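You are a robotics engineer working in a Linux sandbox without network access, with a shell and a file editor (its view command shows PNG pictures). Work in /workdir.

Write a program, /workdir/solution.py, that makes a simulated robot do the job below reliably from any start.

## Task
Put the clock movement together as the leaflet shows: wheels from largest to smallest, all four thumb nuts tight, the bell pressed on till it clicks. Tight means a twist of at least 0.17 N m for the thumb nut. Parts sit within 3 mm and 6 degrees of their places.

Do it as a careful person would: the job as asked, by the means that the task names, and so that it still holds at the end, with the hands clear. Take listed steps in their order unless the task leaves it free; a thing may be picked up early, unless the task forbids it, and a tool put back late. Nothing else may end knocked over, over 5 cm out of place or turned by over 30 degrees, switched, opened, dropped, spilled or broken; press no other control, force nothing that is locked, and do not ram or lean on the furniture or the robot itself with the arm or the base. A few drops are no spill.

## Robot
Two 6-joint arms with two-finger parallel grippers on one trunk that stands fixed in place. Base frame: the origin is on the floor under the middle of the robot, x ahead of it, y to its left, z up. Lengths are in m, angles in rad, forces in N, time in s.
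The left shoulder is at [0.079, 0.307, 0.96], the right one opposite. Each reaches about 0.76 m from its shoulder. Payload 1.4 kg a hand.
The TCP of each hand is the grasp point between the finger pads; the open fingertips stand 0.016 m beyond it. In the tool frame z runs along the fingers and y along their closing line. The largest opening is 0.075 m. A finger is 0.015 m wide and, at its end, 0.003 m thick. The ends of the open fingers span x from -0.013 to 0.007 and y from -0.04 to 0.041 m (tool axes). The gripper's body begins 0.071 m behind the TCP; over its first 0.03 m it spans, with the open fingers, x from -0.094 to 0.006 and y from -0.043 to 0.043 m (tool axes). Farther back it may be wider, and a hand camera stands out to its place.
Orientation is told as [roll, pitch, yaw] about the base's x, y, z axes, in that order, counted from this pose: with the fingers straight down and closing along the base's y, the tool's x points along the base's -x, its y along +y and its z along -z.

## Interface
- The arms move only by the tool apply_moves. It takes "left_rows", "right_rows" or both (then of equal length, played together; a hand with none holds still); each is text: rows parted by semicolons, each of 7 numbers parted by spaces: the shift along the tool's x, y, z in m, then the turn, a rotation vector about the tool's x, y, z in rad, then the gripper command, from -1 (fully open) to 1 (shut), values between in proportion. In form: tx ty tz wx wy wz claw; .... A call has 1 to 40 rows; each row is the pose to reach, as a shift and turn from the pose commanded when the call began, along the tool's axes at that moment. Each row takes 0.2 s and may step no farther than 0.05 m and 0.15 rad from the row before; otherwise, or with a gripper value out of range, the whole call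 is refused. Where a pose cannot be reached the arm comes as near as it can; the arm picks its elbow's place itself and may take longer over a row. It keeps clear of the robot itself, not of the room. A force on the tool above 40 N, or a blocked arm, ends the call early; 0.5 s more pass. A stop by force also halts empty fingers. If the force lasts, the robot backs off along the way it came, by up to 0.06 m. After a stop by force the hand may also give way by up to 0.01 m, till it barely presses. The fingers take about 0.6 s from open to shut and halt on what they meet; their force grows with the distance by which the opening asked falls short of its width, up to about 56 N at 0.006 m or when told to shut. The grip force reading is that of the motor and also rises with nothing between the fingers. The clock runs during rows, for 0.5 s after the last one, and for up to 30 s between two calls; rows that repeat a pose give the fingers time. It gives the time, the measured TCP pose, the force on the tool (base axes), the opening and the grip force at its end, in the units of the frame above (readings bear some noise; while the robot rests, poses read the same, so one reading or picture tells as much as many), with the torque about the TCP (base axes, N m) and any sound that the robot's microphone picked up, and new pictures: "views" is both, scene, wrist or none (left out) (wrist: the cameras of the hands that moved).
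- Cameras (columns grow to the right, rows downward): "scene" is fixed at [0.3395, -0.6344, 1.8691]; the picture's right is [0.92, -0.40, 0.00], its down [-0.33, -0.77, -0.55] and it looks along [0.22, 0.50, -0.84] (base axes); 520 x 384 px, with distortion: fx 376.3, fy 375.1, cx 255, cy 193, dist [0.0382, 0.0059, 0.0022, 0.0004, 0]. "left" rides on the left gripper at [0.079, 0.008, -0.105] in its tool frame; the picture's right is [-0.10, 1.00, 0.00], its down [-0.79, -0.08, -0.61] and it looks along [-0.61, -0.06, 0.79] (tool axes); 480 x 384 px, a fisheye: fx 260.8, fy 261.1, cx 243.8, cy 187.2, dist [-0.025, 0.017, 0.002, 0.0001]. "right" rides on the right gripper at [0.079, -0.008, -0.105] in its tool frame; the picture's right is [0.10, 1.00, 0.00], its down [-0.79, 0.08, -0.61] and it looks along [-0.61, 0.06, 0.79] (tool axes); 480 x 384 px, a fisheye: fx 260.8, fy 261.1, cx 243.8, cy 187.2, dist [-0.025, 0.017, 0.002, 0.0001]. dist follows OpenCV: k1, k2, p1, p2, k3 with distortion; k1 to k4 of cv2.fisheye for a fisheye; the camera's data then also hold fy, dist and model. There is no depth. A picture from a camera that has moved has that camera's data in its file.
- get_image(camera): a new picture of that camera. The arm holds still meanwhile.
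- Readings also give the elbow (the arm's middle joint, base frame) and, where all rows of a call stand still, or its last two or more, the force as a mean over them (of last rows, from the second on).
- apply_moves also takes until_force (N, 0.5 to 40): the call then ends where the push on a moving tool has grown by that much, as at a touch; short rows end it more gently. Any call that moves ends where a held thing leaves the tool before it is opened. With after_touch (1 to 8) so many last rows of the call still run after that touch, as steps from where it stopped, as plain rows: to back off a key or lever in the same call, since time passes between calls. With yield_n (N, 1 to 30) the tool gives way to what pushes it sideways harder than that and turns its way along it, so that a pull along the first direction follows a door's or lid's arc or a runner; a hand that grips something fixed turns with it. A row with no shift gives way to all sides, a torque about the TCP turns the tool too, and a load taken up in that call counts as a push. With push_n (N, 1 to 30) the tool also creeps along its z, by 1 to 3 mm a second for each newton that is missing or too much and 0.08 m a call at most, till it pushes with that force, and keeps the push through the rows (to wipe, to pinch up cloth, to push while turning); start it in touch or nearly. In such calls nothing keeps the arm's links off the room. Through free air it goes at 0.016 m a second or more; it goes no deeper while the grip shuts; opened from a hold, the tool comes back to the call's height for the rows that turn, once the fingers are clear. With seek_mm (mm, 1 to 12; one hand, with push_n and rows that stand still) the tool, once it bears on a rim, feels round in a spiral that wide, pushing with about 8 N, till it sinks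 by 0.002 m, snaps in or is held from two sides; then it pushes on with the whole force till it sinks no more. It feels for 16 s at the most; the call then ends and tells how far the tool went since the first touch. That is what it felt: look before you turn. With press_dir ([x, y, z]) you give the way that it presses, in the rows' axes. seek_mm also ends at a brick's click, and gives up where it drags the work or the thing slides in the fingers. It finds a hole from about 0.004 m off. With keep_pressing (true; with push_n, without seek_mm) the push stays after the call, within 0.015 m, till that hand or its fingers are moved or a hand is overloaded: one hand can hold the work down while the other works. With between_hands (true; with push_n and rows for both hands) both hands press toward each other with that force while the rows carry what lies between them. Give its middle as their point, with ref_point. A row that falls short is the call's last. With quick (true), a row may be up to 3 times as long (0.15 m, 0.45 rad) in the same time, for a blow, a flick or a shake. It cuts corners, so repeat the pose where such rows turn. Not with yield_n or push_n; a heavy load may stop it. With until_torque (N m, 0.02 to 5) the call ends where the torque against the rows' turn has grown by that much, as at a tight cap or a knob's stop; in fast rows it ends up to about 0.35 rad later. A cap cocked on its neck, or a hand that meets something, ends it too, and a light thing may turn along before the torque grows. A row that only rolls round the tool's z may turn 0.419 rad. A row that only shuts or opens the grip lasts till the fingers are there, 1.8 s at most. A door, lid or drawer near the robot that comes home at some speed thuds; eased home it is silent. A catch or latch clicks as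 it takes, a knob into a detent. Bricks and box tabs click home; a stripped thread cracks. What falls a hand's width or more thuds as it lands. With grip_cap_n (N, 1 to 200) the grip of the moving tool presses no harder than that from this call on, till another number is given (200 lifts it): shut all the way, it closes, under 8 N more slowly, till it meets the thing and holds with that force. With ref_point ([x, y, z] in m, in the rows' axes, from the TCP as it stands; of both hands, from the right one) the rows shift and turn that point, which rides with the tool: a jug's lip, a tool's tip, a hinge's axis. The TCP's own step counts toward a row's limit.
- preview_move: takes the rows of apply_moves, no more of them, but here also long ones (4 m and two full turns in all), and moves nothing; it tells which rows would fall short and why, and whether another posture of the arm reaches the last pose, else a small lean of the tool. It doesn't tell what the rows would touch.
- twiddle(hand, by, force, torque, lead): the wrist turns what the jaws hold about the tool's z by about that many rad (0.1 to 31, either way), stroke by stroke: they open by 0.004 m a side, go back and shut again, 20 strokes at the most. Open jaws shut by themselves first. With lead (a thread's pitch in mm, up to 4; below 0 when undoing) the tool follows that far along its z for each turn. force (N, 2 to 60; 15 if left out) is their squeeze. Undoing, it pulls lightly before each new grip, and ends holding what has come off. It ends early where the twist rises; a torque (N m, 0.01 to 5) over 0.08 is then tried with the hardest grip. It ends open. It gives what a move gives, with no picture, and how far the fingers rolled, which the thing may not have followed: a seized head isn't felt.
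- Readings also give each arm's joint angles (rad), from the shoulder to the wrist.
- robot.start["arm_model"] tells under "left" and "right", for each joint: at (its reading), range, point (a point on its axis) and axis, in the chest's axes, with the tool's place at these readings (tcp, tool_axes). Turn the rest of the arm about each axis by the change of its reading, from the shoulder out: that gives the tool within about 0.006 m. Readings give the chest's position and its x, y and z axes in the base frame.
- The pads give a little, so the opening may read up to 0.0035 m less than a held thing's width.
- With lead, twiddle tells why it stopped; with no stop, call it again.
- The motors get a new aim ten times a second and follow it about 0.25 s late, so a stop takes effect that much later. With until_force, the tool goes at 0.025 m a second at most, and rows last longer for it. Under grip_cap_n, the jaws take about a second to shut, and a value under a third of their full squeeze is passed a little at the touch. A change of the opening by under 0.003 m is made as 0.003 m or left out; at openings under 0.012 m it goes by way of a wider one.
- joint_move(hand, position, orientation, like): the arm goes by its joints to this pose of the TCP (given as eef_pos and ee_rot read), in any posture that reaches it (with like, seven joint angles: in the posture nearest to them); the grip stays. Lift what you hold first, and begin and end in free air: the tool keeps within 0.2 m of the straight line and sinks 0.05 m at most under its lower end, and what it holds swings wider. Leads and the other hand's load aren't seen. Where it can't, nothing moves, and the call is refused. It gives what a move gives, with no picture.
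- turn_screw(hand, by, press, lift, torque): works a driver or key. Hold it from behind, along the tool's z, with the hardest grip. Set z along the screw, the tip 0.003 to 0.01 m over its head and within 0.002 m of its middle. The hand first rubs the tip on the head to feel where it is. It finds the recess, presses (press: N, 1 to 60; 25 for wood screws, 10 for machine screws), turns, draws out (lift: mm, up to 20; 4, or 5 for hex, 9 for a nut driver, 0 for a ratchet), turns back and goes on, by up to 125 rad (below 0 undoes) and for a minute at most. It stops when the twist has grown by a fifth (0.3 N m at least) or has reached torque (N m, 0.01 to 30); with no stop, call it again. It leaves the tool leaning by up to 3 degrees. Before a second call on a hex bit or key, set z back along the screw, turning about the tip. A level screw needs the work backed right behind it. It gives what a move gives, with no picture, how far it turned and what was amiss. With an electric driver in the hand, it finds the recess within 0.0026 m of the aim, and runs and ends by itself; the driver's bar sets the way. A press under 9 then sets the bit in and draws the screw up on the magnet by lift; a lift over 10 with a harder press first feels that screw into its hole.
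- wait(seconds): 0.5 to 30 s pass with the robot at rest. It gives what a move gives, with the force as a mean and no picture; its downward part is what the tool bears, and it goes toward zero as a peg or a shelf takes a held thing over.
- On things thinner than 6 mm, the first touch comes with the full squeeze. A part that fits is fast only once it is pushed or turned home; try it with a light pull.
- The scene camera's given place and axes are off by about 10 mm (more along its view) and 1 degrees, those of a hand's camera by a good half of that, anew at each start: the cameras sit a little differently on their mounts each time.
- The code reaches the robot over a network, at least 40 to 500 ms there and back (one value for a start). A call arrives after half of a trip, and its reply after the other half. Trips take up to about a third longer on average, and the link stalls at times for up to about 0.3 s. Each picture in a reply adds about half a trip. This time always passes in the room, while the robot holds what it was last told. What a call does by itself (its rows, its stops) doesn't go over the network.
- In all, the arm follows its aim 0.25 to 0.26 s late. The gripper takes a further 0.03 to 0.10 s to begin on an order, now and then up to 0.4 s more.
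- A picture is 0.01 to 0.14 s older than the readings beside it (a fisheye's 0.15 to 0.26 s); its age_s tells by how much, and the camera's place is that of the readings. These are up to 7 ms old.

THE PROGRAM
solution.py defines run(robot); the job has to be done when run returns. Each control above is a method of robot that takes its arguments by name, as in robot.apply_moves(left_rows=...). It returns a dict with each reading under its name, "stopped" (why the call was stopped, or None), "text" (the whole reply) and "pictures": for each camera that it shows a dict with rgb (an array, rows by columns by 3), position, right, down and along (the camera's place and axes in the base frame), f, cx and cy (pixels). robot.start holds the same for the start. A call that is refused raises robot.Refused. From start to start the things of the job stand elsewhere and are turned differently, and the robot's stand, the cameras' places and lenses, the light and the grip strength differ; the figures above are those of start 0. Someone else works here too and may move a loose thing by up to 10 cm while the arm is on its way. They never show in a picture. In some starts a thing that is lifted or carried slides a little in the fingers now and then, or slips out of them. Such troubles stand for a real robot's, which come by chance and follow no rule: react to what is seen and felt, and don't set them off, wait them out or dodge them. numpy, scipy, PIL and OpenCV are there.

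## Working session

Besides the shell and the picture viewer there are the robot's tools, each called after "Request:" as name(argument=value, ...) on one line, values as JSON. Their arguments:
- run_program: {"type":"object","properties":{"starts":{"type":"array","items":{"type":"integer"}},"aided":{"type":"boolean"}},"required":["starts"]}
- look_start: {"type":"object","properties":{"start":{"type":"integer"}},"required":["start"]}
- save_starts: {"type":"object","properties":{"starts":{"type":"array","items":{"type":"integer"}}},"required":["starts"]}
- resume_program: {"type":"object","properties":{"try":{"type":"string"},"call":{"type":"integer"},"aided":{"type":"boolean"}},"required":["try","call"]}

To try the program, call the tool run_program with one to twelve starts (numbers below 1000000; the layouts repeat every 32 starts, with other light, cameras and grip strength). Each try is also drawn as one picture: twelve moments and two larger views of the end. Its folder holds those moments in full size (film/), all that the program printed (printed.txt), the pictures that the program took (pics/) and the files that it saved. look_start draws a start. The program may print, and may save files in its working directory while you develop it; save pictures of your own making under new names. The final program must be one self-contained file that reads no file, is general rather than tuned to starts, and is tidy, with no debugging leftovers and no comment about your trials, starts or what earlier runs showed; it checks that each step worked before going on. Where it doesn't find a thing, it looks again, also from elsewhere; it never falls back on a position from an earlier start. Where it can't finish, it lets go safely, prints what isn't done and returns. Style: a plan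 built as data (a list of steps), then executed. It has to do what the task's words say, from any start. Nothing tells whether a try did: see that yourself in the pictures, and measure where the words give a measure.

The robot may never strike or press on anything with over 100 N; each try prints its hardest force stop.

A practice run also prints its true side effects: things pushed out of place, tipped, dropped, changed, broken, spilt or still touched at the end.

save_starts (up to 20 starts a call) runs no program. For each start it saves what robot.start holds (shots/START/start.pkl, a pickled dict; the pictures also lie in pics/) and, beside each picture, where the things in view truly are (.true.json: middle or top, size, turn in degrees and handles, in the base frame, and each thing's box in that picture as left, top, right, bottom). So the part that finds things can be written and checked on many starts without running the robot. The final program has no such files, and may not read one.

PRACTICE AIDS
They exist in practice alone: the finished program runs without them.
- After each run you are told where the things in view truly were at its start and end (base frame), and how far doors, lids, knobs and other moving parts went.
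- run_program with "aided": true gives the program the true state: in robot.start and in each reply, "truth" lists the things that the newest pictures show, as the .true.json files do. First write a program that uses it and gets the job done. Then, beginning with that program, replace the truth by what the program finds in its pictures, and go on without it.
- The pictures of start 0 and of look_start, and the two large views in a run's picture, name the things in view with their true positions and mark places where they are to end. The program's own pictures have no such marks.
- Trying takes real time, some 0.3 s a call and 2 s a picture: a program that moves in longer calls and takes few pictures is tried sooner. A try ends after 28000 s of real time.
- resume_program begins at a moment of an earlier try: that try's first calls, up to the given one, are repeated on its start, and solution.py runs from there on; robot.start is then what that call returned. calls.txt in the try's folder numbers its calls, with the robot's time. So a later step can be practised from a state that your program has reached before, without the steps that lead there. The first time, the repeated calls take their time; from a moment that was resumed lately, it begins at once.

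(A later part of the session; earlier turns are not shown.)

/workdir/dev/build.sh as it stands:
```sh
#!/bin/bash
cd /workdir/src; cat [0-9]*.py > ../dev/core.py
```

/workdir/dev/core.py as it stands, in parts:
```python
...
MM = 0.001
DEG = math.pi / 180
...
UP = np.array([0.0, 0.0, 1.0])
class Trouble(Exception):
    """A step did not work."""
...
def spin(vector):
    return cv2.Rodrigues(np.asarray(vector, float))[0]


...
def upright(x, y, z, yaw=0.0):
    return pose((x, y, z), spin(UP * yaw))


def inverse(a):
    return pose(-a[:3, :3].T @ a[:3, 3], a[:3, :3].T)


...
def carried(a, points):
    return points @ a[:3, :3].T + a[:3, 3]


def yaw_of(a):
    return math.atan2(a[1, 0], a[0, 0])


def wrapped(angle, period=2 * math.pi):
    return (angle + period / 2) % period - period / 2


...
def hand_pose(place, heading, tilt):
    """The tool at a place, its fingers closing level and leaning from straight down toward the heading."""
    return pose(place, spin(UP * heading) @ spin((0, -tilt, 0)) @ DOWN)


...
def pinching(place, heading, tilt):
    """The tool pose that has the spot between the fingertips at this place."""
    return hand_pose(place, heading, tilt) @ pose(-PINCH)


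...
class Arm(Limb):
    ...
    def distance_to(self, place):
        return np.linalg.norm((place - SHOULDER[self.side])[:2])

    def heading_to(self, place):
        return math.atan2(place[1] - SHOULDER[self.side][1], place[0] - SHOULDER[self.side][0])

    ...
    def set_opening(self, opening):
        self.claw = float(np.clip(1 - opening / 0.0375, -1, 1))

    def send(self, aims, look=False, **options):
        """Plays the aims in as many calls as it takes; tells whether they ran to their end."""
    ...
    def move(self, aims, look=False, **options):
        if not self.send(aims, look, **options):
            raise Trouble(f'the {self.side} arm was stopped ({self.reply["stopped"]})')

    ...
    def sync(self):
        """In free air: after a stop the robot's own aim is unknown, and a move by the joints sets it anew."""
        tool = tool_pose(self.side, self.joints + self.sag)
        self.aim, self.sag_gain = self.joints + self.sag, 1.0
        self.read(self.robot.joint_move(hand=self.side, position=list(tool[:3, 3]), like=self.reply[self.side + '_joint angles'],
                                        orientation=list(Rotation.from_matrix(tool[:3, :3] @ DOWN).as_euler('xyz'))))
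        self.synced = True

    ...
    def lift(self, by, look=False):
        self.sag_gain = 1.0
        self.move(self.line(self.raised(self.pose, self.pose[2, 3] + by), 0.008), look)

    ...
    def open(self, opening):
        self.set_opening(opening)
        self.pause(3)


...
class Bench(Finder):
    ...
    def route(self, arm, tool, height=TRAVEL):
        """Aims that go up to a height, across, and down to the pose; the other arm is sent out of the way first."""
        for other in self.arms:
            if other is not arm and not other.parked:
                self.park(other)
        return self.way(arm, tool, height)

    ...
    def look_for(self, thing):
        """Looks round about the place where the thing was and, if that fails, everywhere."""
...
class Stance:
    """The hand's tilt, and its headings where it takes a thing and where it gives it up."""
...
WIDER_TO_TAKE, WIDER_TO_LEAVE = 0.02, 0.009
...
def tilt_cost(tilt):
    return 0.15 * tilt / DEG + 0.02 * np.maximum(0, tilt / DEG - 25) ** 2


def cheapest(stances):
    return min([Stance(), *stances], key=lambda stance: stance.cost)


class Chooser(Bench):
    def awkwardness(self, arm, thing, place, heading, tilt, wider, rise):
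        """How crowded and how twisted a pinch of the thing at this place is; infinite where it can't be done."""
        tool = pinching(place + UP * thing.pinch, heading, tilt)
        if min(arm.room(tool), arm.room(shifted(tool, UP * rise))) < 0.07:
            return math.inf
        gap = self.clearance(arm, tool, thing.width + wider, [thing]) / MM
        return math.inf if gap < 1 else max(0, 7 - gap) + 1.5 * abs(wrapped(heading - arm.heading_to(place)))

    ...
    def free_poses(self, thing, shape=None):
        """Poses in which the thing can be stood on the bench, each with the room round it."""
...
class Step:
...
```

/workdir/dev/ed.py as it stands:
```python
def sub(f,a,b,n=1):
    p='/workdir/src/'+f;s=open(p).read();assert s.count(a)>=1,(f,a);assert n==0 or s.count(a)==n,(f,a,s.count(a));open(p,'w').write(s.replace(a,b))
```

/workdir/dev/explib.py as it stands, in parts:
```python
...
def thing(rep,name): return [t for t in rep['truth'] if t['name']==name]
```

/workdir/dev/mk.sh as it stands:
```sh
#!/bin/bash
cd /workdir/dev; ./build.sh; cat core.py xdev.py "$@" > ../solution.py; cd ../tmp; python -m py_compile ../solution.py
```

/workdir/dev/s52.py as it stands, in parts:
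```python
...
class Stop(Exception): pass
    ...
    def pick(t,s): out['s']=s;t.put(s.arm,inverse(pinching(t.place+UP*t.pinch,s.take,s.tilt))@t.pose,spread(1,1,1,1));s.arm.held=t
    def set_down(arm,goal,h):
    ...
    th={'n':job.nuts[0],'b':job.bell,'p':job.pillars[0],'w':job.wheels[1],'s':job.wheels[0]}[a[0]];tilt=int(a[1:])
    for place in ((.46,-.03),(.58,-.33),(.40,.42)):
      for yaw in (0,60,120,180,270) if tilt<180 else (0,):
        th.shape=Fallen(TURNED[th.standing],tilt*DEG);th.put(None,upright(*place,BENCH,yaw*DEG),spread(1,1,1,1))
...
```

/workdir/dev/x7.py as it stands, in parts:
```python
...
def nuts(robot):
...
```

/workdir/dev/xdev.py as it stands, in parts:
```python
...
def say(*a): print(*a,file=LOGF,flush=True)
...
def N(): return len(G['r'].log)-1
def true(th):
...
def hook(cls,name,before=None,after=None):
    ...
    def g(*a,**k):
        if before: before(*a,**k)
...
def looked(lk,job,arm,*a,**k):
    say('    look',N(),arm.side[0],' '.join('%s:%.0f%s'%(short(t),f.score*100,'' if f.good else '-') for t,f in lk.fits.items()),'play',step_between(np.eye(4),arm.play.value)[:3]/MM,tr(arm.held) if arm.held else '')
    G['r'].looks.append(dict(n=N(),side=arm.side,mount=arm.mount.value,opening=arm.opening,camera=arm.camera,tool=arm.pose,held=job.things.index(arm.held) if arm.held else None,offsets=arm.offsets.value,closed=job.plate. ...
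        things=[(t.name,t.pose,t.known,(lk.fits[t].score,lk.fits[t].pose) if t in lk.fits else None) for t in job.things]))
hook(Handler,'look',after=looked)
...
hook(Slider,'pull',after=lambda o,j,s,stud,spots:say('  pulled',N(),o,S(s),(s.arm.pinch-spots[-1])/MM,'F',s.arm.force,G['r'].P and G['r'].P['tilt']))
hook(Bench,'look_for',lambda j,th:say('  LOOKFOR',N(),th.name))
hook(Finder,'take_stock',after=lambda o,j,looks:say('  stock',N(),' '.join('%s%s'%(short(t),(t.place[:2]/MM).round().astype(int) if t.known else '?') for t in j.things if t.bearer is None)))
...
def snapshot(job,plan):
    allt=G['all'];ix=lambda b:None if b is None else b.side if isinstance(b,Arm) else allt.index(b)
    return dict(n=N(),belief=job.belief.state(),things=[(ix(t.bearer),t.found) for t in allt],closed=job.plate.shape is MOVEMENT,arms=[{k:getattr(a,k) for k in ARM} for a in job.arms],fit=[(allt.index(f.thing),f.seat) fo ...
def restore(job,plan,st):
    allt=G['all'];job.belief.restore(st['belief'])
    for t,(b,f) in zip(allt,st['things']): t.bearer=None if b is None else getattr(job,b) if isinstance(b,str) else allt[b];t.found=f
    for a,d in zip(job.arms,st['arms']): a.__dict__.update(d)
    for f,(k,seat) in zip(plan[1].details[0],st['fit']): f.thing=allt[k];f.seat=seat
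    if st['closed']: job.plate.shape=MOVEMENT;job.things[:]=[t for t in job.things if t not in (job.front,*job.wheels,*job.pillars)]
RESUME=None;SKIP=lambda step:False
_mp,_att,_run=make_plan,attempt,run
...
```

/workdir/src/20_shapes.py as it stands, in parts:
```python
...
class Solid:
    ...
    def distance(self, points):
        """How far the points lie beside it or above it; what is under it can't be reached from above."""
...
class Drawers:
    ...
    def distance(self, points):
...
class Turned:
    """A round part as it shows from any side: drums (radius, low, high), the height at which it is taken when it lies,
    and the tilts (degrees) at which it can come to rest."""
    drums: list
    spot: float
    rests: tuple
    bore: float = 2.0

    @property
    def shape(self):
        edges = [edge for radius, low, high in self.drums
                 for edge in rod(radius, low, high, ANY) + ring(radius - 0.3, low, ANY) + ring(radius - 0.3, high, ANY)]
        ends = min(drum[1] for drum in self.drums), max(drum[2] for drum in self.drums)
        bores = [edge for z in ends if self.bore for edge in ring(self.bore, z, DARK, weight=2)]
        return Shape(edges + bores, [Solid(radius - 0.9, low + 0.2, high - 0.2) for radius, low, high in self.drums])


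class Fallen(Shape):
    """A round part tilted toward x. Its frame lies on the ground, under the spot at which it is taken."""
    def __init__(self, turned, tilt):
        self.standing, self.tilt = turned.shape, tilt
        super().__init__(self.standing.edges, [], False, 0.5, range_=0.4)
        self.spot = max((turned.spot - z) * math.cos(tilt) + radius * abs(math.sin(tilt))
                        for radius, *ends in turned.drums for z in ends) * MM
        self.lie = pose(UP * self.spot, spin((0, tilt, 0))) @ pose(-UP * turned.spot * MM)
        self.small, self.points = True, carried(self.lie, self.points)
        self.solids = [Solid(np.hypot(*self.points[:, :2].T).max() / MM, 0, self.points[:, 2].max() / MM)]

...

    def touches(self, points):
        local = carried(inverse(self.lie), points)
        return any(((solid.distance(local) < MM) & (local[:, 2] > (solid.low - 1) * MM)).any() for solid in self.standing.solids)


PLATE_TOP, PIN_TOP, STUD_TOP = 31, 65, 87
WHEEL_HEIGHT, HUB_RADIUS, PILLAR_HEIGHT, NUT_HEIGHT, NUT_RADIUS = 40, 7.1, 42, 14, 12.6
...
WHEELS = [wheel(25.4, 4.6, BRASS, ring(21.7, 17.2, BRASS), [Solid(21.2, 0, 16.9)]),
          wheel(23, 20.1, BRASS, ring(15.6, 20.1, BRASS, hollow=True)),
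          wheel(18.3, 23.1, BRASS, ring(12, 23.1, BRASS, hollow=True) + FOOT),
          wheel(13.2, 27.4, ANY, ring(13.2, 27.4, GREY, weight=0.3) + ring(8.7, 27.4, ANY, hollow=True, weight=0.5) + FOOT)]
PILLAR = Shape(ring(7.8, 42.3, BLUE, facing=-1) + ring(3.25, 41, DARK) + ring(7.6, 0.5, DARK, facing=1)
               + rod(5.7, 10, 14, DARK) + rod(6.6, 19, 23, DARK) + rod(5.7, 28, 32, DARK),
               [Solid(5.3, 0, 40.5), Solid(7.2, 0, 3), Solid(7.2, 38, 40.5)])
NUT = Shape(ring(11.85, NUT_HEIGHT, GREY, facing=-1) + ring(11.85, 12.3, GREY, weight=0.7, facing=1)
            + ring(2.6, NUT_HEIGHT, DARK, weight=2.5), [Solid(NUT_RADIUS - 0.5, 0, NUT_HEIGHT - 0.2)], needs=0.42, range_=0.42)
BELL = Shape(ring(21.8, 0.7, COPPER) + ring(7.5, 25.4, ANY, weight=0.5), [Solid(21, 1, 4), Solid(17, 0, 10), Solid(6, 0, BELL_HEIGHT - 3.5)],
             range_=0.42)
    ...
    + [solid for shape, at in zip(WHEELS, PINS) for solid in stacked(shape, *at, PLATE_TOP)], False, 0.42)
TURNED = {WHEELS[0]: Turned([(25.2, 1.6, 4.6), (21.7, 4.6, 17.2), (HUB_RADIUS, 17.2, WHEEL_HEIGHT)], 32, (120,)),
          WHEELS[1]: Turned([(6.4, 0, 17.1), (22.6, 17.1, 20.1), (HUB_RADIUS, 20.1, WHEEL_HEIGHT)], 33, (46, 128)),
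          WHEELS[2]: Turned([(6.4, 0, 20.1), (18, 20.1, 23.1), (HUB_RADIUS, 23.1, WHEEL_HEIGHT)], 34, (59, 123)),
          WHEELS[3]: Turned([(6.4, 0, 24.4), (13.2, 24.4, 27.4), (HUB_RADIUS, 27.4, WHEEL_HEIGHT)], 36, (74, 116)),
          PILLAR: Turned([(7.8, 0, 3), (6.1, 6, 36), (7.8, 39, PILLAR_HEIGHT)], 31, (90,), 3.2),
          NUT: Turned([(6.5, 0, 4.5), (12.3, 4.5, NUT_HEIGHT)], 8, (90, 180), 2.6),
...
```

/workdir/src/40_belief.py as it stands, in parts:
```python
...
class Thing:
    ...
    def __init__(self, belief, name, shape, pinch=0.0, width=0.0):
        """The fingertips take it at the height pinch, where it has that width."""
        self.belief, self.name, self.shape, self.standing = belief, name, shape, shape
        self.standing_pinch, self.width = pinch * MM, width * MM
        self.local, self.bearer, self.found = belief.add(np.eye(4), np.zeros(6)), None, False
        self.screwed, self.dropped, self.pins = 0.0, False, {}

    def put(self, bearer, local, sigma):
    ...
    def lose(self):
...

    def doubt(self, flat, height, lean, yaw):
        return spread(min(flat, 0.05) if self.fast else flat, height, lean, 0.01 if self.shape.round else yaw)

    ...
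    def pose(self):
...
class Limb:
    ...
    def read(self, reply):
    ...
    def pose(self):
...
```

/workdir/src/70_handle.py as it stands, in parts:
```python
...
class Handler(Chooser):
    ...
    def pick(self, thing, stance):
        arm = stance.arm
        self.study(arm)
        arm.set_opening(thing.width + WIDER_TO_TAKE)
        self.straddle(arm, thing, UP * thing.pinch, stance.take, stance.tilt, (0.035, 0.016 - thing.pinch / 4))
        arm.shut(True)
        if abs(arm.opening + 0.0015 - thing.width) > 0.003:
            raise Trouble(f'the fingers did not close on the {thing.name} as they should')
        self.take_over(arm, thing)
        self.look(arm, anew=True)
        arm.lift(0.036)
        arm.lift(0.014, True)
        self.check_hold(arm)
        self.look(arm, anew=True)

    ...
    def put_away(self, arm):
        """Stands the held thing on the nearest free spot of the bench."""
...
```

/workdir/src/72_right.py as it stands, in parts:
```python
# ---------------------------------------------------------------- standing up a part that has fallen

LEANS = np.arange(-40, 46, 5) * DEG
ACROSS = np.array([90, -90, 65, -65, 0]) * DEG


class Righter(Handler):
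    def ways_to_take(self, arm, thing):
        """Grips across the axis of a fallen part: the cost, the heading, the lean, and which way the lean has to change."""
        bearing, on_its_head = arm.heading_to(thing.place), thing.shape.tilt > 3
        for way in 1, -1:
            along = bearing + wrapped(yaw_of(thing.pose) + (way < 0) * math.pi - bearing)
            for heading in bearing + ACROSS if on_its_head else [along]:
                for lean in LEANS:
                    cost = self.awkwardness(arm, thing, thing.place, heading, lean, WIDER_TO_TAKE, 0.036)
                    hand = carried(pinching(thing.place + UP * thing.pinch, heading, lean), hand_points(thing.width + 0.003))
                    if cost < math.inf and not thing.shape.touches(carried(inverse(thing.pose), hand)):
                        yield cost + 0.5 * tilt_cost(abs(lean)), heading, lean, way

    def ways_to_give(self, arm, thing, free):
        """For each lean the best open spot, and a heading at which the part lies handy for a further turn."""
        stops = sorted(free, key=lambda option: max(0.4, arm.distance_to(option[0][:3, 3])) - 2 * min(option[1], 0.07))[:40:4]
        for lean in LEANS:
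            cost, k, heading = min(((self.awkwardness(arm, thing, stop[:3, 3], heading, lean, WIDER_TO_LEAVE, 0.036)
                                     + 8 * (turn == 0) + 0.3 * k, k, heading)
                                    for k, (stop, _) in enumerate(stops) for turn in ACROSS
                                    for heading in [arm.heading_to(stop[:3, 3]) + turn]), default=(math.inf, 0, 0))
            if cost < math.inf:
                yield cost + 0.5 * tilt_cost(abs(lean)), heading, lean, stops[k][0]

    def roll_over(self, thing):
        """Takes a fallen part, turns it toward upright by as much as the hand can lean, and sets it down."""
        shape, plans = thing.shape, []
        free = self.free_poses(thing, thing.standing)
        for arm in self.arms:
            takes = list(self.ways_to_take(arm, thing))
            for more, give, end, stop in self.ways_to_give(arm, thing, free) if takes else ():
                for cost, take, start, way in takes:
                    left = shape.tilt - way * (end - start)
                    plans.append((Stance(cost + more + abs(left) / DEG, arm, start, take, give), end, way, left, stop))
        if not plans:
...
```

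```bash
cd /workdir/dev; python - <<'E'
from ed import sub
sub('20_shapes.py','''    """A round part as it shows from any side: drums (radius, low, high), the height at which it is taken when it lies,
    and the tilts (degrees) at which it can come to rest."""
    drums: list
    spot: float
''','''    """A round part as it shows from any side: drums (radius, low, high), by the first of which it is taken when it lies,
    and the tilts (degrees) at which it can come to rest."""
    drums: list
''')
sub('20_shapes.py','''        self.spot = max((turned.spot - z) * math.cos(tilt) + radius * abs(math.sin(tilt))
                        for radius, *ends in turned.drums for z in ends) * MM
        self.lie = pose(UP * self.spot, spin((0, tilt, 0))) @ pose(-UP * turned.spot * MM)
''','''        middle, self.width = np.mean(turned.drums[0][1:]), 2 * turned.drums[0][0] * MM
        self.spot = max((middle - z) * math.cos(tilt) + radius * abs(math.sin(tilt))
                        for radius, *ends in turned.drums for z in ends) * MM
        self.lie = pose(UP * self.spot, spin((0, tilt, 0))) @ pose(-UP * middle * MM)
''')
sub('20_shapes.py','''
    def touches(self, points):
        local = carried(inverse(self.lie), points)
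        return any(((solid.distance(local) < MM) & (local[:, 2] > (solid.low - 1) * MM)).any() for solid in self.standing.solids)
''','')
s=open('../src/20_shapes.py').read();a=s.index('TURNED = {');b=s.index('\n\n\ndef bar')
s=s[:a]+'''TURNED = {WHEELS[0]: Turned([(25.2, 1.6, 4.6), (21.7, 4.6, 17.2), (HUB_RADIUS, 17.2, WHEEL_HEIGHT)], (120,)),
          WHEELS[1]: Turned([(22.6, 17.1, 20.1), (6.4, 0, 17.1), (HUB_RADIUS, 20.1, WHEEL_HEIGHT)], (46, 128)),
          WHEELS[2]: Turned([(18, 20.1, 23.1), (6.4, 0, 20.1), (HUB_RADIUS, 23.1, WHEEL_HEIGHT)], (59, 123)),
          WHEELS[3]: Turned([(13.2, 24.4, 27.4), (6.4, 0, 24.4), (HUB_RADIUS, 27.4, WHEEL_HEIGHT)], (74, 116)),
          PILLAR: Turned([(6.1, 6, 36), (7.8, 0, 3), (7.8, 39, PILLAR_HEIGHT)], (90,), 3.2),
          NUT: Turned([(12.3, 4.5, NUT_HEIGHT), (6.5, 0, 4.5)], (90, 180), 2.6),
          BELL: Turned([(21.6, 0.3, 6), (7, 15, 27)], (125, 180), 0)}'''+s[b:]
open('../src/20_shapes.py','w').write(s)
sub('40_belief.py','self.standing_pinch, self.width = pinch * MM, width * MM','self.standing_pinch, self.standing_width = pinch * MM, width * MM')
sub('40_belief.py','''    def doubt(self''','''    @property
    def width(self):
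        return self.shape.width if self.fallen else self.standing_width

    def doubt(self''')
sub('70_handle.py','''        if abs(arm.opening + 0.0015 - thing.width) > 0.003:
''','''        if abs(arm.opening + 0.0015 - thing.width) > (thing.width / 2 if thing.fallen else 0.003):
''')
open('../src/72_right.py','w').write('''

# ---------------------------------------------------------------- standing up a part that has fallen

LEANS = np.arange(-40, 46, 5) * DEG
ACROSS = np.array([90, -90, 65, -65, 0]) * DEG
SKEWS = np.array([0, 15, -15, 35, -35, 60, -60, 90]) * DEG


class Righter(Handler):
    def ways_to_take(self, arm, thing):
        """Grips of a fallen part, each as cost, heading and lean. The best ones lie square across its axis."""
        bearing = arm.heading_to(thing.place)
        if thing.shape.tilt > 3:
            headings = [(0, bearing + turn) for turn in ACROSS]
        else:
            headings = [(abs(skew) / DEG, bearing + wrapped(yaw_of(thing.pose) + skew + half - bearing))
                        for skew in SKEWS for half in (0, math.pi)]
        for skew, heading in headings:
            for lean in LEANS:
                cost = self.awkwardness(arm, thing, thing.place, heading, lean, WIDER_TO_TAKE, 0.036)
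                if cost < math.inf:
                    yield cost + 2 * skew + 0.5 * tilt_cost(abs(lean)), heading, lean

    def ways_to_give(self, arm, thing, free):
        """For each lean the best open spot, and a heading at which the part lies handy for a further turn."""
        stops = sorted(free, key=lambda option: max(0.4, arm.distance_to(option[0][:3, 3])) - 2 * min(option[1], 0.07))[:40:4]
        for lean in LEANS:
            cost, k, heading = min(((self.awkwardness(arm, thing, stop[:3, 3], heading, lean, WIDER_TO_LEAVE, 0.036)
                                     + 8 * (turn == 0) + 0.3 * k, k, heading)
                                    for k, (stop, _) in enumerate(stops) for turn in ACROSS
                                    for heading in [arm.heading_to(stop[:3, 3]) + turn]), default=(math.inf, 0, 0))
            if cost < math.inf:
                yield cost + 0.5 * tilt_cost(abs(lean)), heading, lean, stops[k][0][:3, 3]

    def roll_over(self, thing):
        """Takes a fallen part, turns it toward upright by as much as the hand can lean, and sets it down."""
        plans, free = [], self.free_poses(thing, thing.standing)
        for arm in self.arms:
            takes = list(self.ways_to_take(arm, thing))
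            for more, give, end, stop in self.ways_to_give(arm, thing, free) if takes else ():
                for cost, take, start in takes:
                    axis = spin((0, start - end, 0)) @ spin(-UP * take) @ (thing.pose @ thing.shape.lie)[:3, 2]
                    axis = -axis if thing.standing is PILLAR and axis[2] < 0 else axis
                    left = math.atan2(np.hypot(*axis[:2]), axis[2])
                    plans.append((Stance(cost + more + left / DEG, arm, start, take, give), end, axis, left, stop))
        if not plans:
            raise Trouble(f'no hand can take the fallen {thing.name}')
        stance, end, axis, left, stop = min(plans, key=lambda plan: plan[0].cost)
        self.pick(thing, stance)
        spot, yaw = carried(thing.local.value, UP * thing.shape.spot), math.atan2(axis[1], axis[0])
        thing.shape = Fallen(TURNED[thing.standing], left)
        axes = hand_pose((0, 0, 0), -yaw, end)[:3, :3].T
        thing.put(stance.arm, pose(spot, axes) @ pose(-UP * thing.shape.spot), thing.doubt(0.5, 0.5, 2, 0.5))
        self.set_down(stance.arm, upright(*stop, stance.give + yaw), stance.give)

    def stand_up(self, thing):
        """Sees to it that the thing's place is known and that it stands upright."""
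        for _ in range(6):
            if not thing.known:
                self.look_for(thing)
            if not thing.fallen:
                return
            if isinstance(thing.bearer, Arm):
                self.put_away(thing.bearer)
            else:
                self.roll_over(thing)
            thing.lose()
        raise Trouble(f'the {thing.name} could not be stood up')
''')
E
./build.sh; sed -i 's/for yaw in (0,60,120,180,270)/for yaw in (0,70,180,270)/; s/for place in ((.46,-.03),(.58,-.33),(.40,.42))/for place in ((.46,-.03),(.62,-.33))/' s52.py; ./par.sh s52.py n180 n90 b125 p90 w128 w46 s120 b180
```

```text
n180 (0.46, -0.03) 0 left c119 take 25 lean 45 -> give -134 (-134) lean -40 left 95 (95) stop [382.4 -10.5] room 0.47 t2
n180 (0.62, -0.33) 0 right c120 take -3 lean 40 -> give -70 (-70) lean -40 left 100 (100) stop [ 382.4 -330. ] room 0.35 t1
b125 (0.46, -0.03) 0 right c95 take 0 lean 5 -> give 71 (71) lean 45 left 85 (85) stop [ 442.4 -261.7] room 0.76 t2
b125 (0.46, -0.03) 70 left c72 take 70 lean -25 -> give 21 (21) lean 45 left 55 (55) stop [382.4  -6.7] room 0.77 t2
b125 (0.46, -0.03) 180 right c56 take 0 lean 45 -> give -84 (-84) lean -40 left 40 (40) stop [ 442.4 -261.7] room 0.62 t2
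b125 (0.46, -0.03) 270 right c59 take 90 lean 40 -> give -84 (-84) lean -40 left 45 (45) stop [ 442.4 -261.7] room 0.62 t2
b125 (0.62, -0.33) 0 right c118 take -0 lean 25 -> give 71 (71) lean 45 left 105 (105) stop [ 442.4 -261.7] room 0.76 t1
b125 (0.62, -0.33) 70 right c159 take -125 lean -30 -> give -84 (-84) lean -40 left 115 (115) stop [ 442.4 -261.7] room 0.61 t1
b125 (0.62, -0.33) 180 right c55 take 0 lean 45 -> give -84 (-84) lean -40 left 40 (40) stop [ 442.4 -261.7] room 0.62 t1
b125 (0.62, -0.33) 270 right c139 take 55 lean 45 -> give -84 (-84) lean -40 left 52 (52) stop [ 442.4 -261.7] room 0.62 t1
w128 (0.46, -0.03) 0 right c99 take 0 lean 5 -> give 71 (71) lean 45 left 88 (88) stop [ 442.4 -261.7] room 0.76 t2
w128 (0.46, -0.03) 70 left c76 take 70 lean -25 -> give 21 (21) lean 45 left 58 (58) stop [382.4  -6.7] room 0.77 t2
w128 (0.46, -0.03) 180 right c60 take 0 lean 45 -> give -84 (-84) lean -40 left 43 (43) stop [ 442.4 -261.7] room 0.62 t2
w128 (0.46, -0.03) 270 right c62 take 90 lean 40 -> give -84 (-84) lean -40 left 48 (48) stop [ 442.4 -261.7] room 0.62 t2
w128 (0.62, -0.33) 0 right c121 take -0 lean 25 -> give 71 (71) lean 45 left 108 (108) stop [ 442.4 -261.7] room 0.76 t1
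w128 (0.62, -0.33) 70 right c162 take -125 lean -30 -> give -84 (-84) lean -40 left 118 (118) stop [ 442.4 -261.7] room 0.61 t1
w128 (0.62, -0.33) 180 right c58 take 0 lean 45 -> give -84 (-84) lean -40 left 43 (43) stop [ 442.4 -261.7] room 0.62 t1
w128 (0.62, -0.33) 270 right c141 take 55 lean 45 -> give -84 (-84) lean -40 left 54 (54) stop [ 442.4 -261.7] room 0.61 t1
s120 (0.46, -0.03) 0 right c90 take 0 lean 5 -> give -59 (-59) lean 45 left 80 (80) stop [ 442.4 -261.7] room 0.74 t2
s120 (0.46, -0.03) 70 left c64 take 70 lean -25 -> give 21 (21) lean 45 left 50 (50) stop [382.4  -6.7] room 0.77 t2
s120 (0.46, -0.03) 180 right c53 take 0 lean 45 -> give -84 (-84) lean -40 left 35 (35) stop [ 442.4 -261.7] room 0.62 t2
s120 (0.46, -0.03) 270 right c51 take 90 lean 45 -> give -84 (-84) lean -40 left 35 (35) stop [ 442.4 -261.7] room 0.62 t2
s120 (0.62, -0.33) 0 right c113 take -0 lean 25 -> give -59 (-59) lean 45 left 100 (100) stop [ 442.4 -261.7] room 0.74 t1
s120 (0.62, -0.33) 70 right c154 take -125 lean -30 -> give -84 (-84) lean -40 left 110 (110) stop [ 442.4 -261.7] room 0.60 t1
s120 (0.62, -0.33) 180 right c50 take 0 lean 45 -> give -84 (-84) lean -40 left 35 (35) stop [ 442.4 -261.7] room 0.62 t1
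s120 (0.62, -0.33) 270 right c136 take 55 lean 45 -> give -84 (-84) lean -40 left 48 (48) stop [ 442.4 -261.7] room 0.61 t1
n90 (0.46, -0.03) 0 right c61 take 0 lean 5 -> give 70 (70) lean 45 left 50 (50) stop [ 442.4 -265.5] room 0.76 t3
n90 (0.46, -0.03) 70 left c35 take 70 lean -30 -> give 21 (21) lean 45 left 15 (15) stop [382.4 -10.5] room 0.77 t3
n90 (0.46, -0.03) 180 left c21 take 0 lean 45 -> give -134 (-134) lean -40 left 5 (5) stop [382.4 -10.5] room 0.48 t3
n90 (0.46, -0.03) 270 right c26 take 90 lean 40 -> give 129 (129) lean -40 left 10 (10) stop [397.4 -25.5] room 0.49 t3
n90 (0.62, -0.33) 0 right c83 take -0 lean 25 -> give 69 (69) lean 45 left 70 (70) stop [ 442.4 -270. ] room 0.76 t1
n90 (0.62, -0.33) 70 right c124 take -125 lean -30 -> give -70 (-70) lean -40 left 80 (80) stop [ 382.4 -330. ] room 0.36 t1
n90 (0.62, -0.33) 180 right c23 take 0 lean 40 -> give -70 (-70) lean -40 left 10 (10) stop [ 382.4 -330. ] room 0.37 t1
n90 (0.62, -0.33) 270 right c121 take 55 lean 45 -> give 69 (69) lean -35 left 36 (36) stop [ 442.4 -270. ] room 0.25 t1
p90 (0.46, -0.03) 0 left c27 take 0 lean 45 -> give -134 (-134) lean -40 left 5 (5) stop [382.4  -6.7] room 0.47 t3
p90 (0.46, -0.03) 70 right c31 take 70 lean 40 -> give 131 (131) lean -40 left 10 (10) stop [367.4 -36.7] room 0.56 t3
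p90 (0.46, -0.03) 180 left c27 take 0 lean 45 -> give -134 (-134) lean -40 left 5 (5) stop [382.4  -6.7] room 0.47 t3
p90 (0.46, -0.03) 270 right c31 take 90 lean 40 -> give 131 (131) lean -40 left 10 (10) stop [367.4 -36.7] room 0.56 t3
p90 (0.62, -0.33) 0 right c27 take -0 lean 45 -> give 131 (131) lean -40 left 5 (5) stop [367.4 -36.7] room 0.56 t1
p90 (0.62, -0.33) 70 right c69 take 55 lean 45 -> give 131 (131) lean -40 left 16 (16) stop [367.4 -36.7] room 0.56 t1
p90 (0.62, -0.33) 180 right c27 take 0 lean 45 -> give 131 (131) lean -40 left 5 (5) stop [367.4 -36.7] room 0.56 t1
p90 (0.62, -0.33) 270 right c127 take -55 lean 45 -> give -59 (-59) lean -25 left 40 (40) stop [ 442.4 -261.7] room 0.42 t1
w46 (0.46, -0.03) 0 right c17 take 0 lean 5 -> give 71 (71) lean 45 left 6 (6) stop [ 442.4 -261.7] room 0.76 t2
w46 (0.46, -0.03) 70 left c9 take -110 lean 20 -> give -110 (-110) lean -25 left 1 (1) stop [367.4  -6.7] room 0.24 t2
w46 (0.46, -0.03) 180 right c8 take 0 lean 20 -> give -59 (-59) lean -25 left 1 (1) stop [ 442.4 -261.7] room 0.43 t2
w46 (0.46, -0.03) 270 right c8 take 90 lean 20 -> give -59 (-59) lean -25 left 1 (1) stop [ 442.4 -261.7] room 0.43 t2
w46 (0.62, -0.33) 0 right c39 take -0 lean 25 -> give 71 (71) lean 45 left 26 (26) stop [ 442.4 -261.7] room 0.76 t1
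w46 (0.62, -0.33) 70 right c80 take -125 lean -30 -> give 131 (131) lean -40 left 36 (36) stop [367.4 -36.7] room 0.56 t1
w46 (0.62, -0.33) 180 right c6 take 0 lean 30 -> give -59 (-59) lean -15 left 1 (1) stop [ 442.4 -261.7] room 0.59 t1
w46 (0.62, -0.33) 270 right c103 take -125 lean -30 -> give -59 (-59) lean 10 left 24 (24) stop [ 442.4 -261.7] room 0.90 t1
b180 (0.46, -0.03) 0 left c110 take -40 lean 45 -> give -134 (-134) lean -40 left 95 (95) stop [382.4  -6.7] room 0.47 t2
b180 (0.62, -0.33) 0 right c110 take -3 lean 45 -> give -84 (-84) lean -40 left 95 (95) stop [ 442.4 -261.7] room 0.61 t1
```

```bash
cd /workdir/dev; python - <<'E'
s=open('xdev.py').read()
s=s.replace("hook(Bench,'look_for',lambda j,th:say('  LOOKFOR',N(),th.name))","""def tw(th):
    t=true(th);return 'true %s tilt %s'%(np.array(t['centre'])/MM,t['tilt']) if t else ''
def es(th): return 'est %s tilt %.0f yaw %.0f'%(th.place/MM,getattr(th.shape,'tilt',0)/DEG,yaw_of(th.pose)/DEG)
hook(Bench,'look_for',lambda j,th:say('  LOOKFOR',N(),th.name),lambda o,j,th:say('  FOUND',N(),es(th),tw(th)))
hook(Finder,'find_fallen',after=lambda o,j,th,looks:say('  fallen?',N(),len(looks),o,es(th)))
hook(Righter,'roll_over',lambda j,th:say('  ROLL',N(),es(th),tw(th)),lambda o,j,th:say('  rolled',N(),es(th),tw(th)))""")
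s=s.replace("things=[(ix(t.bearer),t.found) for t in allt],","things=[(ix(t.bearer),t.found) for t in allt],screwed=[t.screwed for t in allt],")
s=s.replace("    for a,d in zip(job.arms,st['arms']): a.__dict__.update(d)\n","    for a,d in zip(job.arms,st['arms']): a.__dict__.update(d)\n    for t,v in zip(allt,st.get('screwed',[])): t.screwed=v\n")
s=s.replace("for t in job.things]))","for t in job.things],tilts=[getattr(t.shape,'tilt',None) for t in job.things]))")
open('xdev.py','w').write(s)
src=open('../src/72_right.py').read();a=src.index('    def roll_over');b=src.index('    def stand_up')
tip=src[a:b].replace('roll_over','tip_over').replace('+ left / DEG','- left / DEG').replace("axis = -axis if thing.standing is PILLAR and axis[2] < 0 else axis","")
tip='\n'.join(l[4:] for l in tip.split('\n'))
open('x10.py','w').write(tip+'''
_wt=Righter.ways_to_take
def wt(self,arm,thing):
    if thing.shape.tilt==0:
        return [(c+.5*tilt_cost(abs(l)),h,l) for h in arm.heading_to(thing.place)+ACROSS for l in LEANS for c in [self.awkwardness(arm,thing,thing.place,h,l,WIDER_TO_TAKE,.036)] if c<math.inf]
    return _wt(self,arm,thing)
Righter.ways_to_take=wt
def tip(job,th,times):
    for k in range(times):
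        if not th.known: job.look_for(th)
        if not th.fallen:
            th.shape=Fallen(TURNED[th.standing],0.0)
        elif th.shape.tilt>2: break
        say('  TIP',N(),es(th),tw(th));tip_over(job,th);say('  tipped',N(),es(th),tw(th));th.lose()
def drop(job,th,height,lean):
    s=cheapest(job.stance(a,th,th.pose,th.pose,0) for a in job.arms);job.pick(th,s);arm=s.arm
    stop=min(job.free_poses(th),key=lambda o:max(.42,arm.distance_to(o[0][:3,3]))-2*min(o[1],.08))[0]
    tool=pinching(stop[:3,3]+UP*(height+th.pinch),arm.heading_to(stop[:3,3])+1.2,lean*DEG)
    arm.move(job.route(arm,tool));arm.set_opening(.075);arm.send([arm.aim]*4);th.lose();arm.held=None;arm.lift(.07);arm.sync();say('  DROPPED',N())
def right(job,th):
    job.stand_up(th);say('  STOOD',N(),th.name,es(th),tw(th))
def make_plan(job):
    G['job']=job;G['all']=list(job.things);full=_mp(job);k=int(abs(job.robot.start['left_eef_pos'][0]*1e4)+abs(job.robot.start['right_eef_pos'][1]*1e4))
    say('VARIANT',k%4)
    W=job.wheels
    A=[(tip,job.nuts[0],2),(drop,job.pillars[0],.03,-30),(tip,job.bell,2),(drop,W[1+k%3],.05,-35),(drop,W[0] if k%2 else W[1+(k+1)%3],.06,-40)]
    plan=[full[0],full[1]]
    for a in (A[k%4:]+A[:k%4])[:4]: plan+=[Step('upset '+a[1].name,a[0],(job,*a[1:])),Step('right '+a[1].name,right,(job,a[1]))]
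    plan+=[full[-1]];G['plan']=plan
    return [s for s in plan if s is not full[1]]
ATTEMPTS=3
''')
E
./mk.sh x10.py
```

```text
(no output)
```

Request:
run_program(starts=[1,9,14,22], aided=true)

```text
start 1: the program ran to its end; ended at 1142 s after 266 calls; force stops 0; side effects: none; picture: runs/021_start1/film.png
truly, at the start (base frame, m): clock back plate middle [0.375, 0.027, 0.803], turned -91.0 degrees; spring barrel middle [0.456, 0.327, 0.788], turned -84.0 degrees; large wheel middle [0.448, 0.404, 0.788], turned -84.0 degrees; middle wheel middle [0.464, 0.255, 0.788], turned -84.0 degrees; small wheel middle [0.471, 0.192, 0.788], turned -84.0 degrees; blued pillar middle [0.382, 0.376, 0.789], turned -84.0 degrees; blued pillar middle [0.388, 0.321, 0.789], turned -84.0 degrees; blued pillar middle [0.395, 0.265, 0.789], turned -84.0 degrees; blued pillar middle [0.401, 0.209, 0.789], turned -84.0 degrees; clock front plate middle [0.376, -0.16, 0.786], turned -97.0 degrees; thumb nut middle [0.478, -0.172, 0.767], turned 0.0 degrees; thumb nut middle [0.468, -0.416, 0.767], turned -141.0 degrees; thumb nut middle [0.339, -0.278, 0.767], turned -91.0 degrees; thumb nut middle [0.476, -0.304, 0.767], turned -90.0 degrees; copper bell middle [0.525, -0.074, 0.774], turned 27.0 degrees; green baize board middle [0.429, 0.296, 0.772], turned -84.0 degrees
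truly, at the end (base frame, m): clock back plate middle [0.375, 0.027, 0.803], turned -91.0 degrees; spring barrel middle [0.456, 0.327, 0.788], turned -84.0 degrees; large wheel middle [0.448, 0.404, 0.788], turned -84.0 degrees; middle wheel middle [0.464, 0.255, 0.788], turned -84.0 degrees; small wheel middle [0.471, 0.192, 0.788], turned -84.0 degrees; blued pillar middle [0.347, 0.172, 0.767], turned -33.0 degrees; blued pillar middle [0.388, 0.321, 0.789], turned -84.0 degrees; blued pillar middle [0.395, 0.265, 0.789], turned -84.0 degrees; blued pillar middle [0.401, 0.209, 0.789], turned -84.0 degrees; clock front plate middle [0.376, -0.16, 0.786], turned -97.0 degrees; thumb nut middle [0.478, -0.172, 0.767], turned 0.0 degrees; thumb nut middle [0.468, -0.416, 0.767], turned -141.0 degrees; thumb nut middle [0.389, -0.362, 0.767], turned 32.0 degrees; thumb nut middle [0.476, -0.304, 0.767], turned -90.0 degrees; copper bell middle [0.525, -0.074, 0.774], turned 27.0 degrees; green baize board middle [0.429, 0.296, 0.772], turned -84.0 degrees
truly, parts that move: sewing drawer number seven slides from 0 (shut) to 133 (open) mm: 0 at the start, 0 to 0 on the way, 0 at the end; sewing drawer number ten slides from 0 (shut) to 133 (open) mm: 0 at the start, 0 to 0 on the way, 0 at the end; sewing drawer number five slides from 0 (shut) to 133 (open) mm: 0 at the start, 0 to 0 on the way, 0 at the end; sewing drawer number eight slides from 0 (shut) to 133 (open) mm: 0 at the start, 0 to 0 on the way, 0 at the end; desk fan speed dial turns from 0 (shut) to 120 (open) degrees: 0 at the start, 0 to 0 on the way, 0 at the end; sewing drawer number nine slides from 0 (shut) to 133 (open) mm: 0 at the start, 0 to 0 on the way, 0 at the end
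Trouble with "right pillar": the pillar was not found
Trouble with "right pillar": the pillar was not found
Trouble with "right pillar": the pillar was not found
Not done: right pillar; upset bell; right bell; upset middle wheel; right middle wheel

start 9: the program ran to its end; ended at 359 s after 121 calls; force stops 1, the hardest at 40 N; side effects: movement bell on the floor; picture: runs/021_start9/film.png
truly, at the start (base frame, m): clock back plate middle [0.594, 0.082, 0.803], turned 21.0 degrees; spring barrel middle [0.515, 0.372, 0.788], turned -75.0 degrees; large wheel middle [0.495, 0.446, 0.788], turned -75.0 degrees; middle wheel middle [0.533, 0.301, 0.788], turned -75.0 degrees; small wheel middle [0.549, 0.24, 0.788], turned -75.0 degrees; blued pillar middle [0.435, 0.41, 0.789], turned -75.0 degrees; blued pillar middle [0.449, 0.356, 0.789], turned -75.0 degrees; blued pillar middle [0.463, 0.301, 0.789], turned -75.0 degrees; blued pillar middle [0.477, 0.247, 0.789], turned -75.0 degrees; clock front plate middle [0.462, -0.137, 0.786], turned -99.0 degrees; thumb nut middle [0.59, -0.157, 0.767], turned -102.0 degrees; thumb nut middle [0.658, -0.237, 0.767], turned -90.0 degrees; thumb nut middle [0.686, -0.162, 0.767], turned 69.0 degrees; thumb nut middle [0.683, -0.059, 0.767], turned -173.0 degrees; copper bell middle [0.479, -0.339, 0.774], turned -68.0 degrees; green baize board middle [0.493, 0.337, 0.772], turned -75.0 degrees
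truly, at the end (base frame, m): clock back plate middle [0.594, 0.082, 0.803], turned 21.0 degrees; spring barrel middle [0.515, 0.372, 0.788], turned -75.0 degrees; large wheel middle [0.495, 0.446, 0.788], turned -75.0 degrees; middle wheel middle [0.533, 0.301, 0.788], turned -75.0 degrees; small wheel middle [0.549, 0.24, 0.788], turned -75.0 degrees; blued pillar middle [0.435, 0.41, 0.789], turned -75.0 degrees; blued pillar middle [0.449, 0.356, 0.789], turned -75.0 degrees; blued pillar middle [0.463, 0.301, 0.789], turned -75.0 degrees; blued pillar middle [0.477, 0.247, 0.789], turned -75.0 degrees; clock front plate middle [0.462, -0.137, 0.786], turned -99.0 degrees; thumb nut middle [0.59, -0.157, 0.767], turned -102.0 degrees; thumb nut middle [0.658, -0.237, 0.767], turned -90.0 degrees; thumb nut middle [0.686, -0.162, 0.767], turned 69.0 degrees; thumb nut middle [0.683, -0.059, 0.767], turned -173.0 degrees; copper bell middle [0.021, -0.316, 0.013], turned 0.0 degrees; plate rest middle [0.462, -0.137, 0.765], turned -99.0 degrees
truly, parts that move: sewing drawer number ten slides from 0 (shut) to 133 (open) mm: 0 at the start, 0 to 0 on the way, 0 at the end
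Trouble with "right bell": the bell is not where it was
Trouble with "right bell": the right arm was stopped (stopped in row 6 (right hand): the force on the tool passed its limit at 40 N (the readings are from after the stop); the commanded pose is now the measured one)
Trouble with "right bell": the bell is not where it was
Not done: right bell; upset middle wheel; right middle wheel; upset small wheel; right small wheel; upset thumb nut; right thumb nut

start 14: the program ran to its end; ended at 901 s after 182 calls; force stops 0; side effects: none; picture: runs/021_start14/film.png
truly, at the start (base frame, m): clock back plate middle [0.477, -0.074, 0.803], turned -90.0 degrees; spring barrel middle [0.584, 0.209, 0.788], turned -100.0 degrees; large wheel middle [0.597, 0.285, 0.788], turned -100.0 degrees; middle wheel middle [0.572, 0.137, 0.788], turned -100.0 degrees; small wheel middle [0.562, 0.075, 0.788], turned -100.0 degrees; blued pillar middle [0.526, 0.277, 0.789], turned -100.0 degrees; blued pillar middle [0.517, 0.222, 0.789], turned -100.0 degrees; blued pillar middle [0.508, 0.166, 0.789], turned -100.0 degrees; blued pillar middle [0.499, 0.111, 0.789], turned -100.0 degrees; clock front plate middle [0.478, -0.278, 0.786], turned -102.0 degrees; thumb nut middle [0.426, -0.445, 0.767], turned -169.0 degrees; thumb nut middle [0.445, -0.401, 0.767], turned 89.0 degrees; thumb nut middle [0.608, -0.284, 0.767], turned 114.0 degrees; thumb nut middle [0.649, -0.339, 0.767], turned -35.0 degrees; copper bell middle [0.505, -0.413, 0.774], turned -118.0 degrees; plate rest middle [0.485, -0.262, 0.765], turned -88.0 degrees
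truly, at the end (base frame, m): clock back plate middle [0.477, -0.074, 0.803], turned -90.0 degrees; spring barrel middle [0.584, 0.209, 0.788], turned -100.0 degrees; large wheel middle [0.597, 0.285, 0.788], turned -100.0 degrees; middle wheel middle [0.572, 0.137, 0.788], turned -100.0 degrees; small wheel middle [0.562, 0.075, 0.788], turned -100.0 degrees; blued pillar middle [0.455, 0.249, 0.767], turned -47.0 degrees; blued pillar middle [0.517, 0.222, 0.789], turned -100.0 degrees; blued pillar middle [0.508, 0.166, 0.789], turned -100.0 degrees; blued pillar middle [0.499, 0.111, 0.789], turned -100.0 degrees; clock front plate middle [0.478, -0.278, 0.786], turned -102.0 degrees; thumb nut middle [0.426, -0.445, 0.767], turned -169.0 degrees; thumb nut middle [0.445, -0.401, 0.767], turned 89.0 degrees; thumb nut middle [0.608, -0.284, 0.767], turned 114.0 degrees; thumb nut middle [0.649, -0.339, 0.767], turned -35.0 degrees; copper bell middle [0.505, -0.413, 0.774], turned -118.0 degrees; plate rest middle [0.485, -0.262, 0.765], turned -88.0 degrees
truly, parts that move: sewing drawer number ten slides from 0 (shut) to 133 (open) mm: 0 at the start, 0 to 0 on the way, 0 at the end; desk fan speed dial turns from 0 (shut) to 120 (open) degrees: 0 at the start, 0 to 0 on the way, 0 at the end
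Trouble with "right pillar": the pillar was not found
Trouble with "right pillar": the pillar was not found
Trouble with "right pillar": the pillar was not found
Not done: right pillar; upset bell; right bell; upset middle wheel; right middle wheel; upset spring barrel; right spring barrel

start 22: the program ran to its end; ended at 872 s after 182 calls; force stops 0; side effects: none; picture: runs/021_start22/film.png
truly, at the start (base frame, m): clock back plate middle [0.474, 0.071, 0.803], turned -85.0 degrees; spring barrel middle [0.514, 0.363, 0.788], turned -91.0 degrees; large wheel middle [0.515, 0.44, 0.788], turned -91.0 degrees; middle wheel middle [0.513, 0.29, 0.788], turned -91.0 degrees; small wheel middle [0.512, 0.227, 0.788], turned -91.0 degrees; blued pillar middle [0.446, 0.421, 0.789], turned -91.0 degrees; blued pillar middle [0.446, 0.365, 0.789], turned -91.0 degrees; blued pillar middle [0.445, 0.309, 0.789], turned -91.0 degrees; blued pillar middle [0.444, 0.253, 0.789], turned -91.0 degrees; clock front plate middle [0.628, 0.022, 0.776], turned -86.0 degrees; thumb nut middle [0.535, -0.335, 0.767], turned -82.0 degrees; thumb nut middle [0.606, -0.319, 0.767], turned 80.0 degrees; thumb nut middle [0.576, -0.196, 0.767], turned -43.0 degrees; thumb nut middle [0.456, -0.22, 0.767], turned -109.0 degrees; copper bell middle [0.515, -0.27, 0.774], turned 3.0 degrees; green baize board middle [0.483, 0.336, 0.772], turned -91.0 degrees
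truly, at the end (base frame, m): clock back plate middle [0.474, 0.071, 0.803], turned -85.0 degrees; spring barrel middle [0.514, 0.363, 0.788], turned -91.0 degrees; large wheel middle [0.515, 0.44, 0.788], turned -91.0 degrees; middle wheel middle [0.513, 0.29, 0.788], turned -91.0 degrees; small wheel middle [0.512, 0.227, 0.788], turned -91.0 degrees; blued pillar middle [0.396, 0.2, 0.767], turned -13.0 degrees; blued pillar middle [0.446, 0.365, 0.789], turned -91.0 degrees; blued pillar middle [0.445, 0.309, 0.789], turned -91.0 degrees; blued pillar middle [0.444, 0.252, 0.789], turned -91.0 degrees; clock front plate middle [0.628, 0.022, 0.776], turned -86.0 degrees; thumb nut middle [0.535, -0.335, 0.767], turned -82.0 degrees; thumb nut middle [0.606, -0.319, 0.767], turned 80.0 degrees; thumb nut middle [0.576, -0.196, 0.767], turned -43.0 degrees; thumb nut middle [0.456, -0.22, 0.767], turned -109.0 degrees; copper bell middle [0.515, -0.27, 0.774], turned 3.0 degrees; green baize board middle [0.483, 0.336, 0.772], turned -91.0 degrees
truly, parts that move: sewing drawer number ten slides from 0 (shut) to 133 (open) mm: 0 at the start, 0 to 0 on the way, 0 at the end; desk fan speed dial turns from 0 (shut) to 120 (open) degrees: 0 at the start, 0 to 0 on the way, 0 at the end
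Trouble with "right pillar": the pillar was not found
Trouble with "right pillar": the pillar was not found
Trouble with "right pillar": the pillar was not found
Not done: right pillar; upset bell; right bell; upset middle wheel; right middle wheel; upset spring barrel; right spring barrel
```

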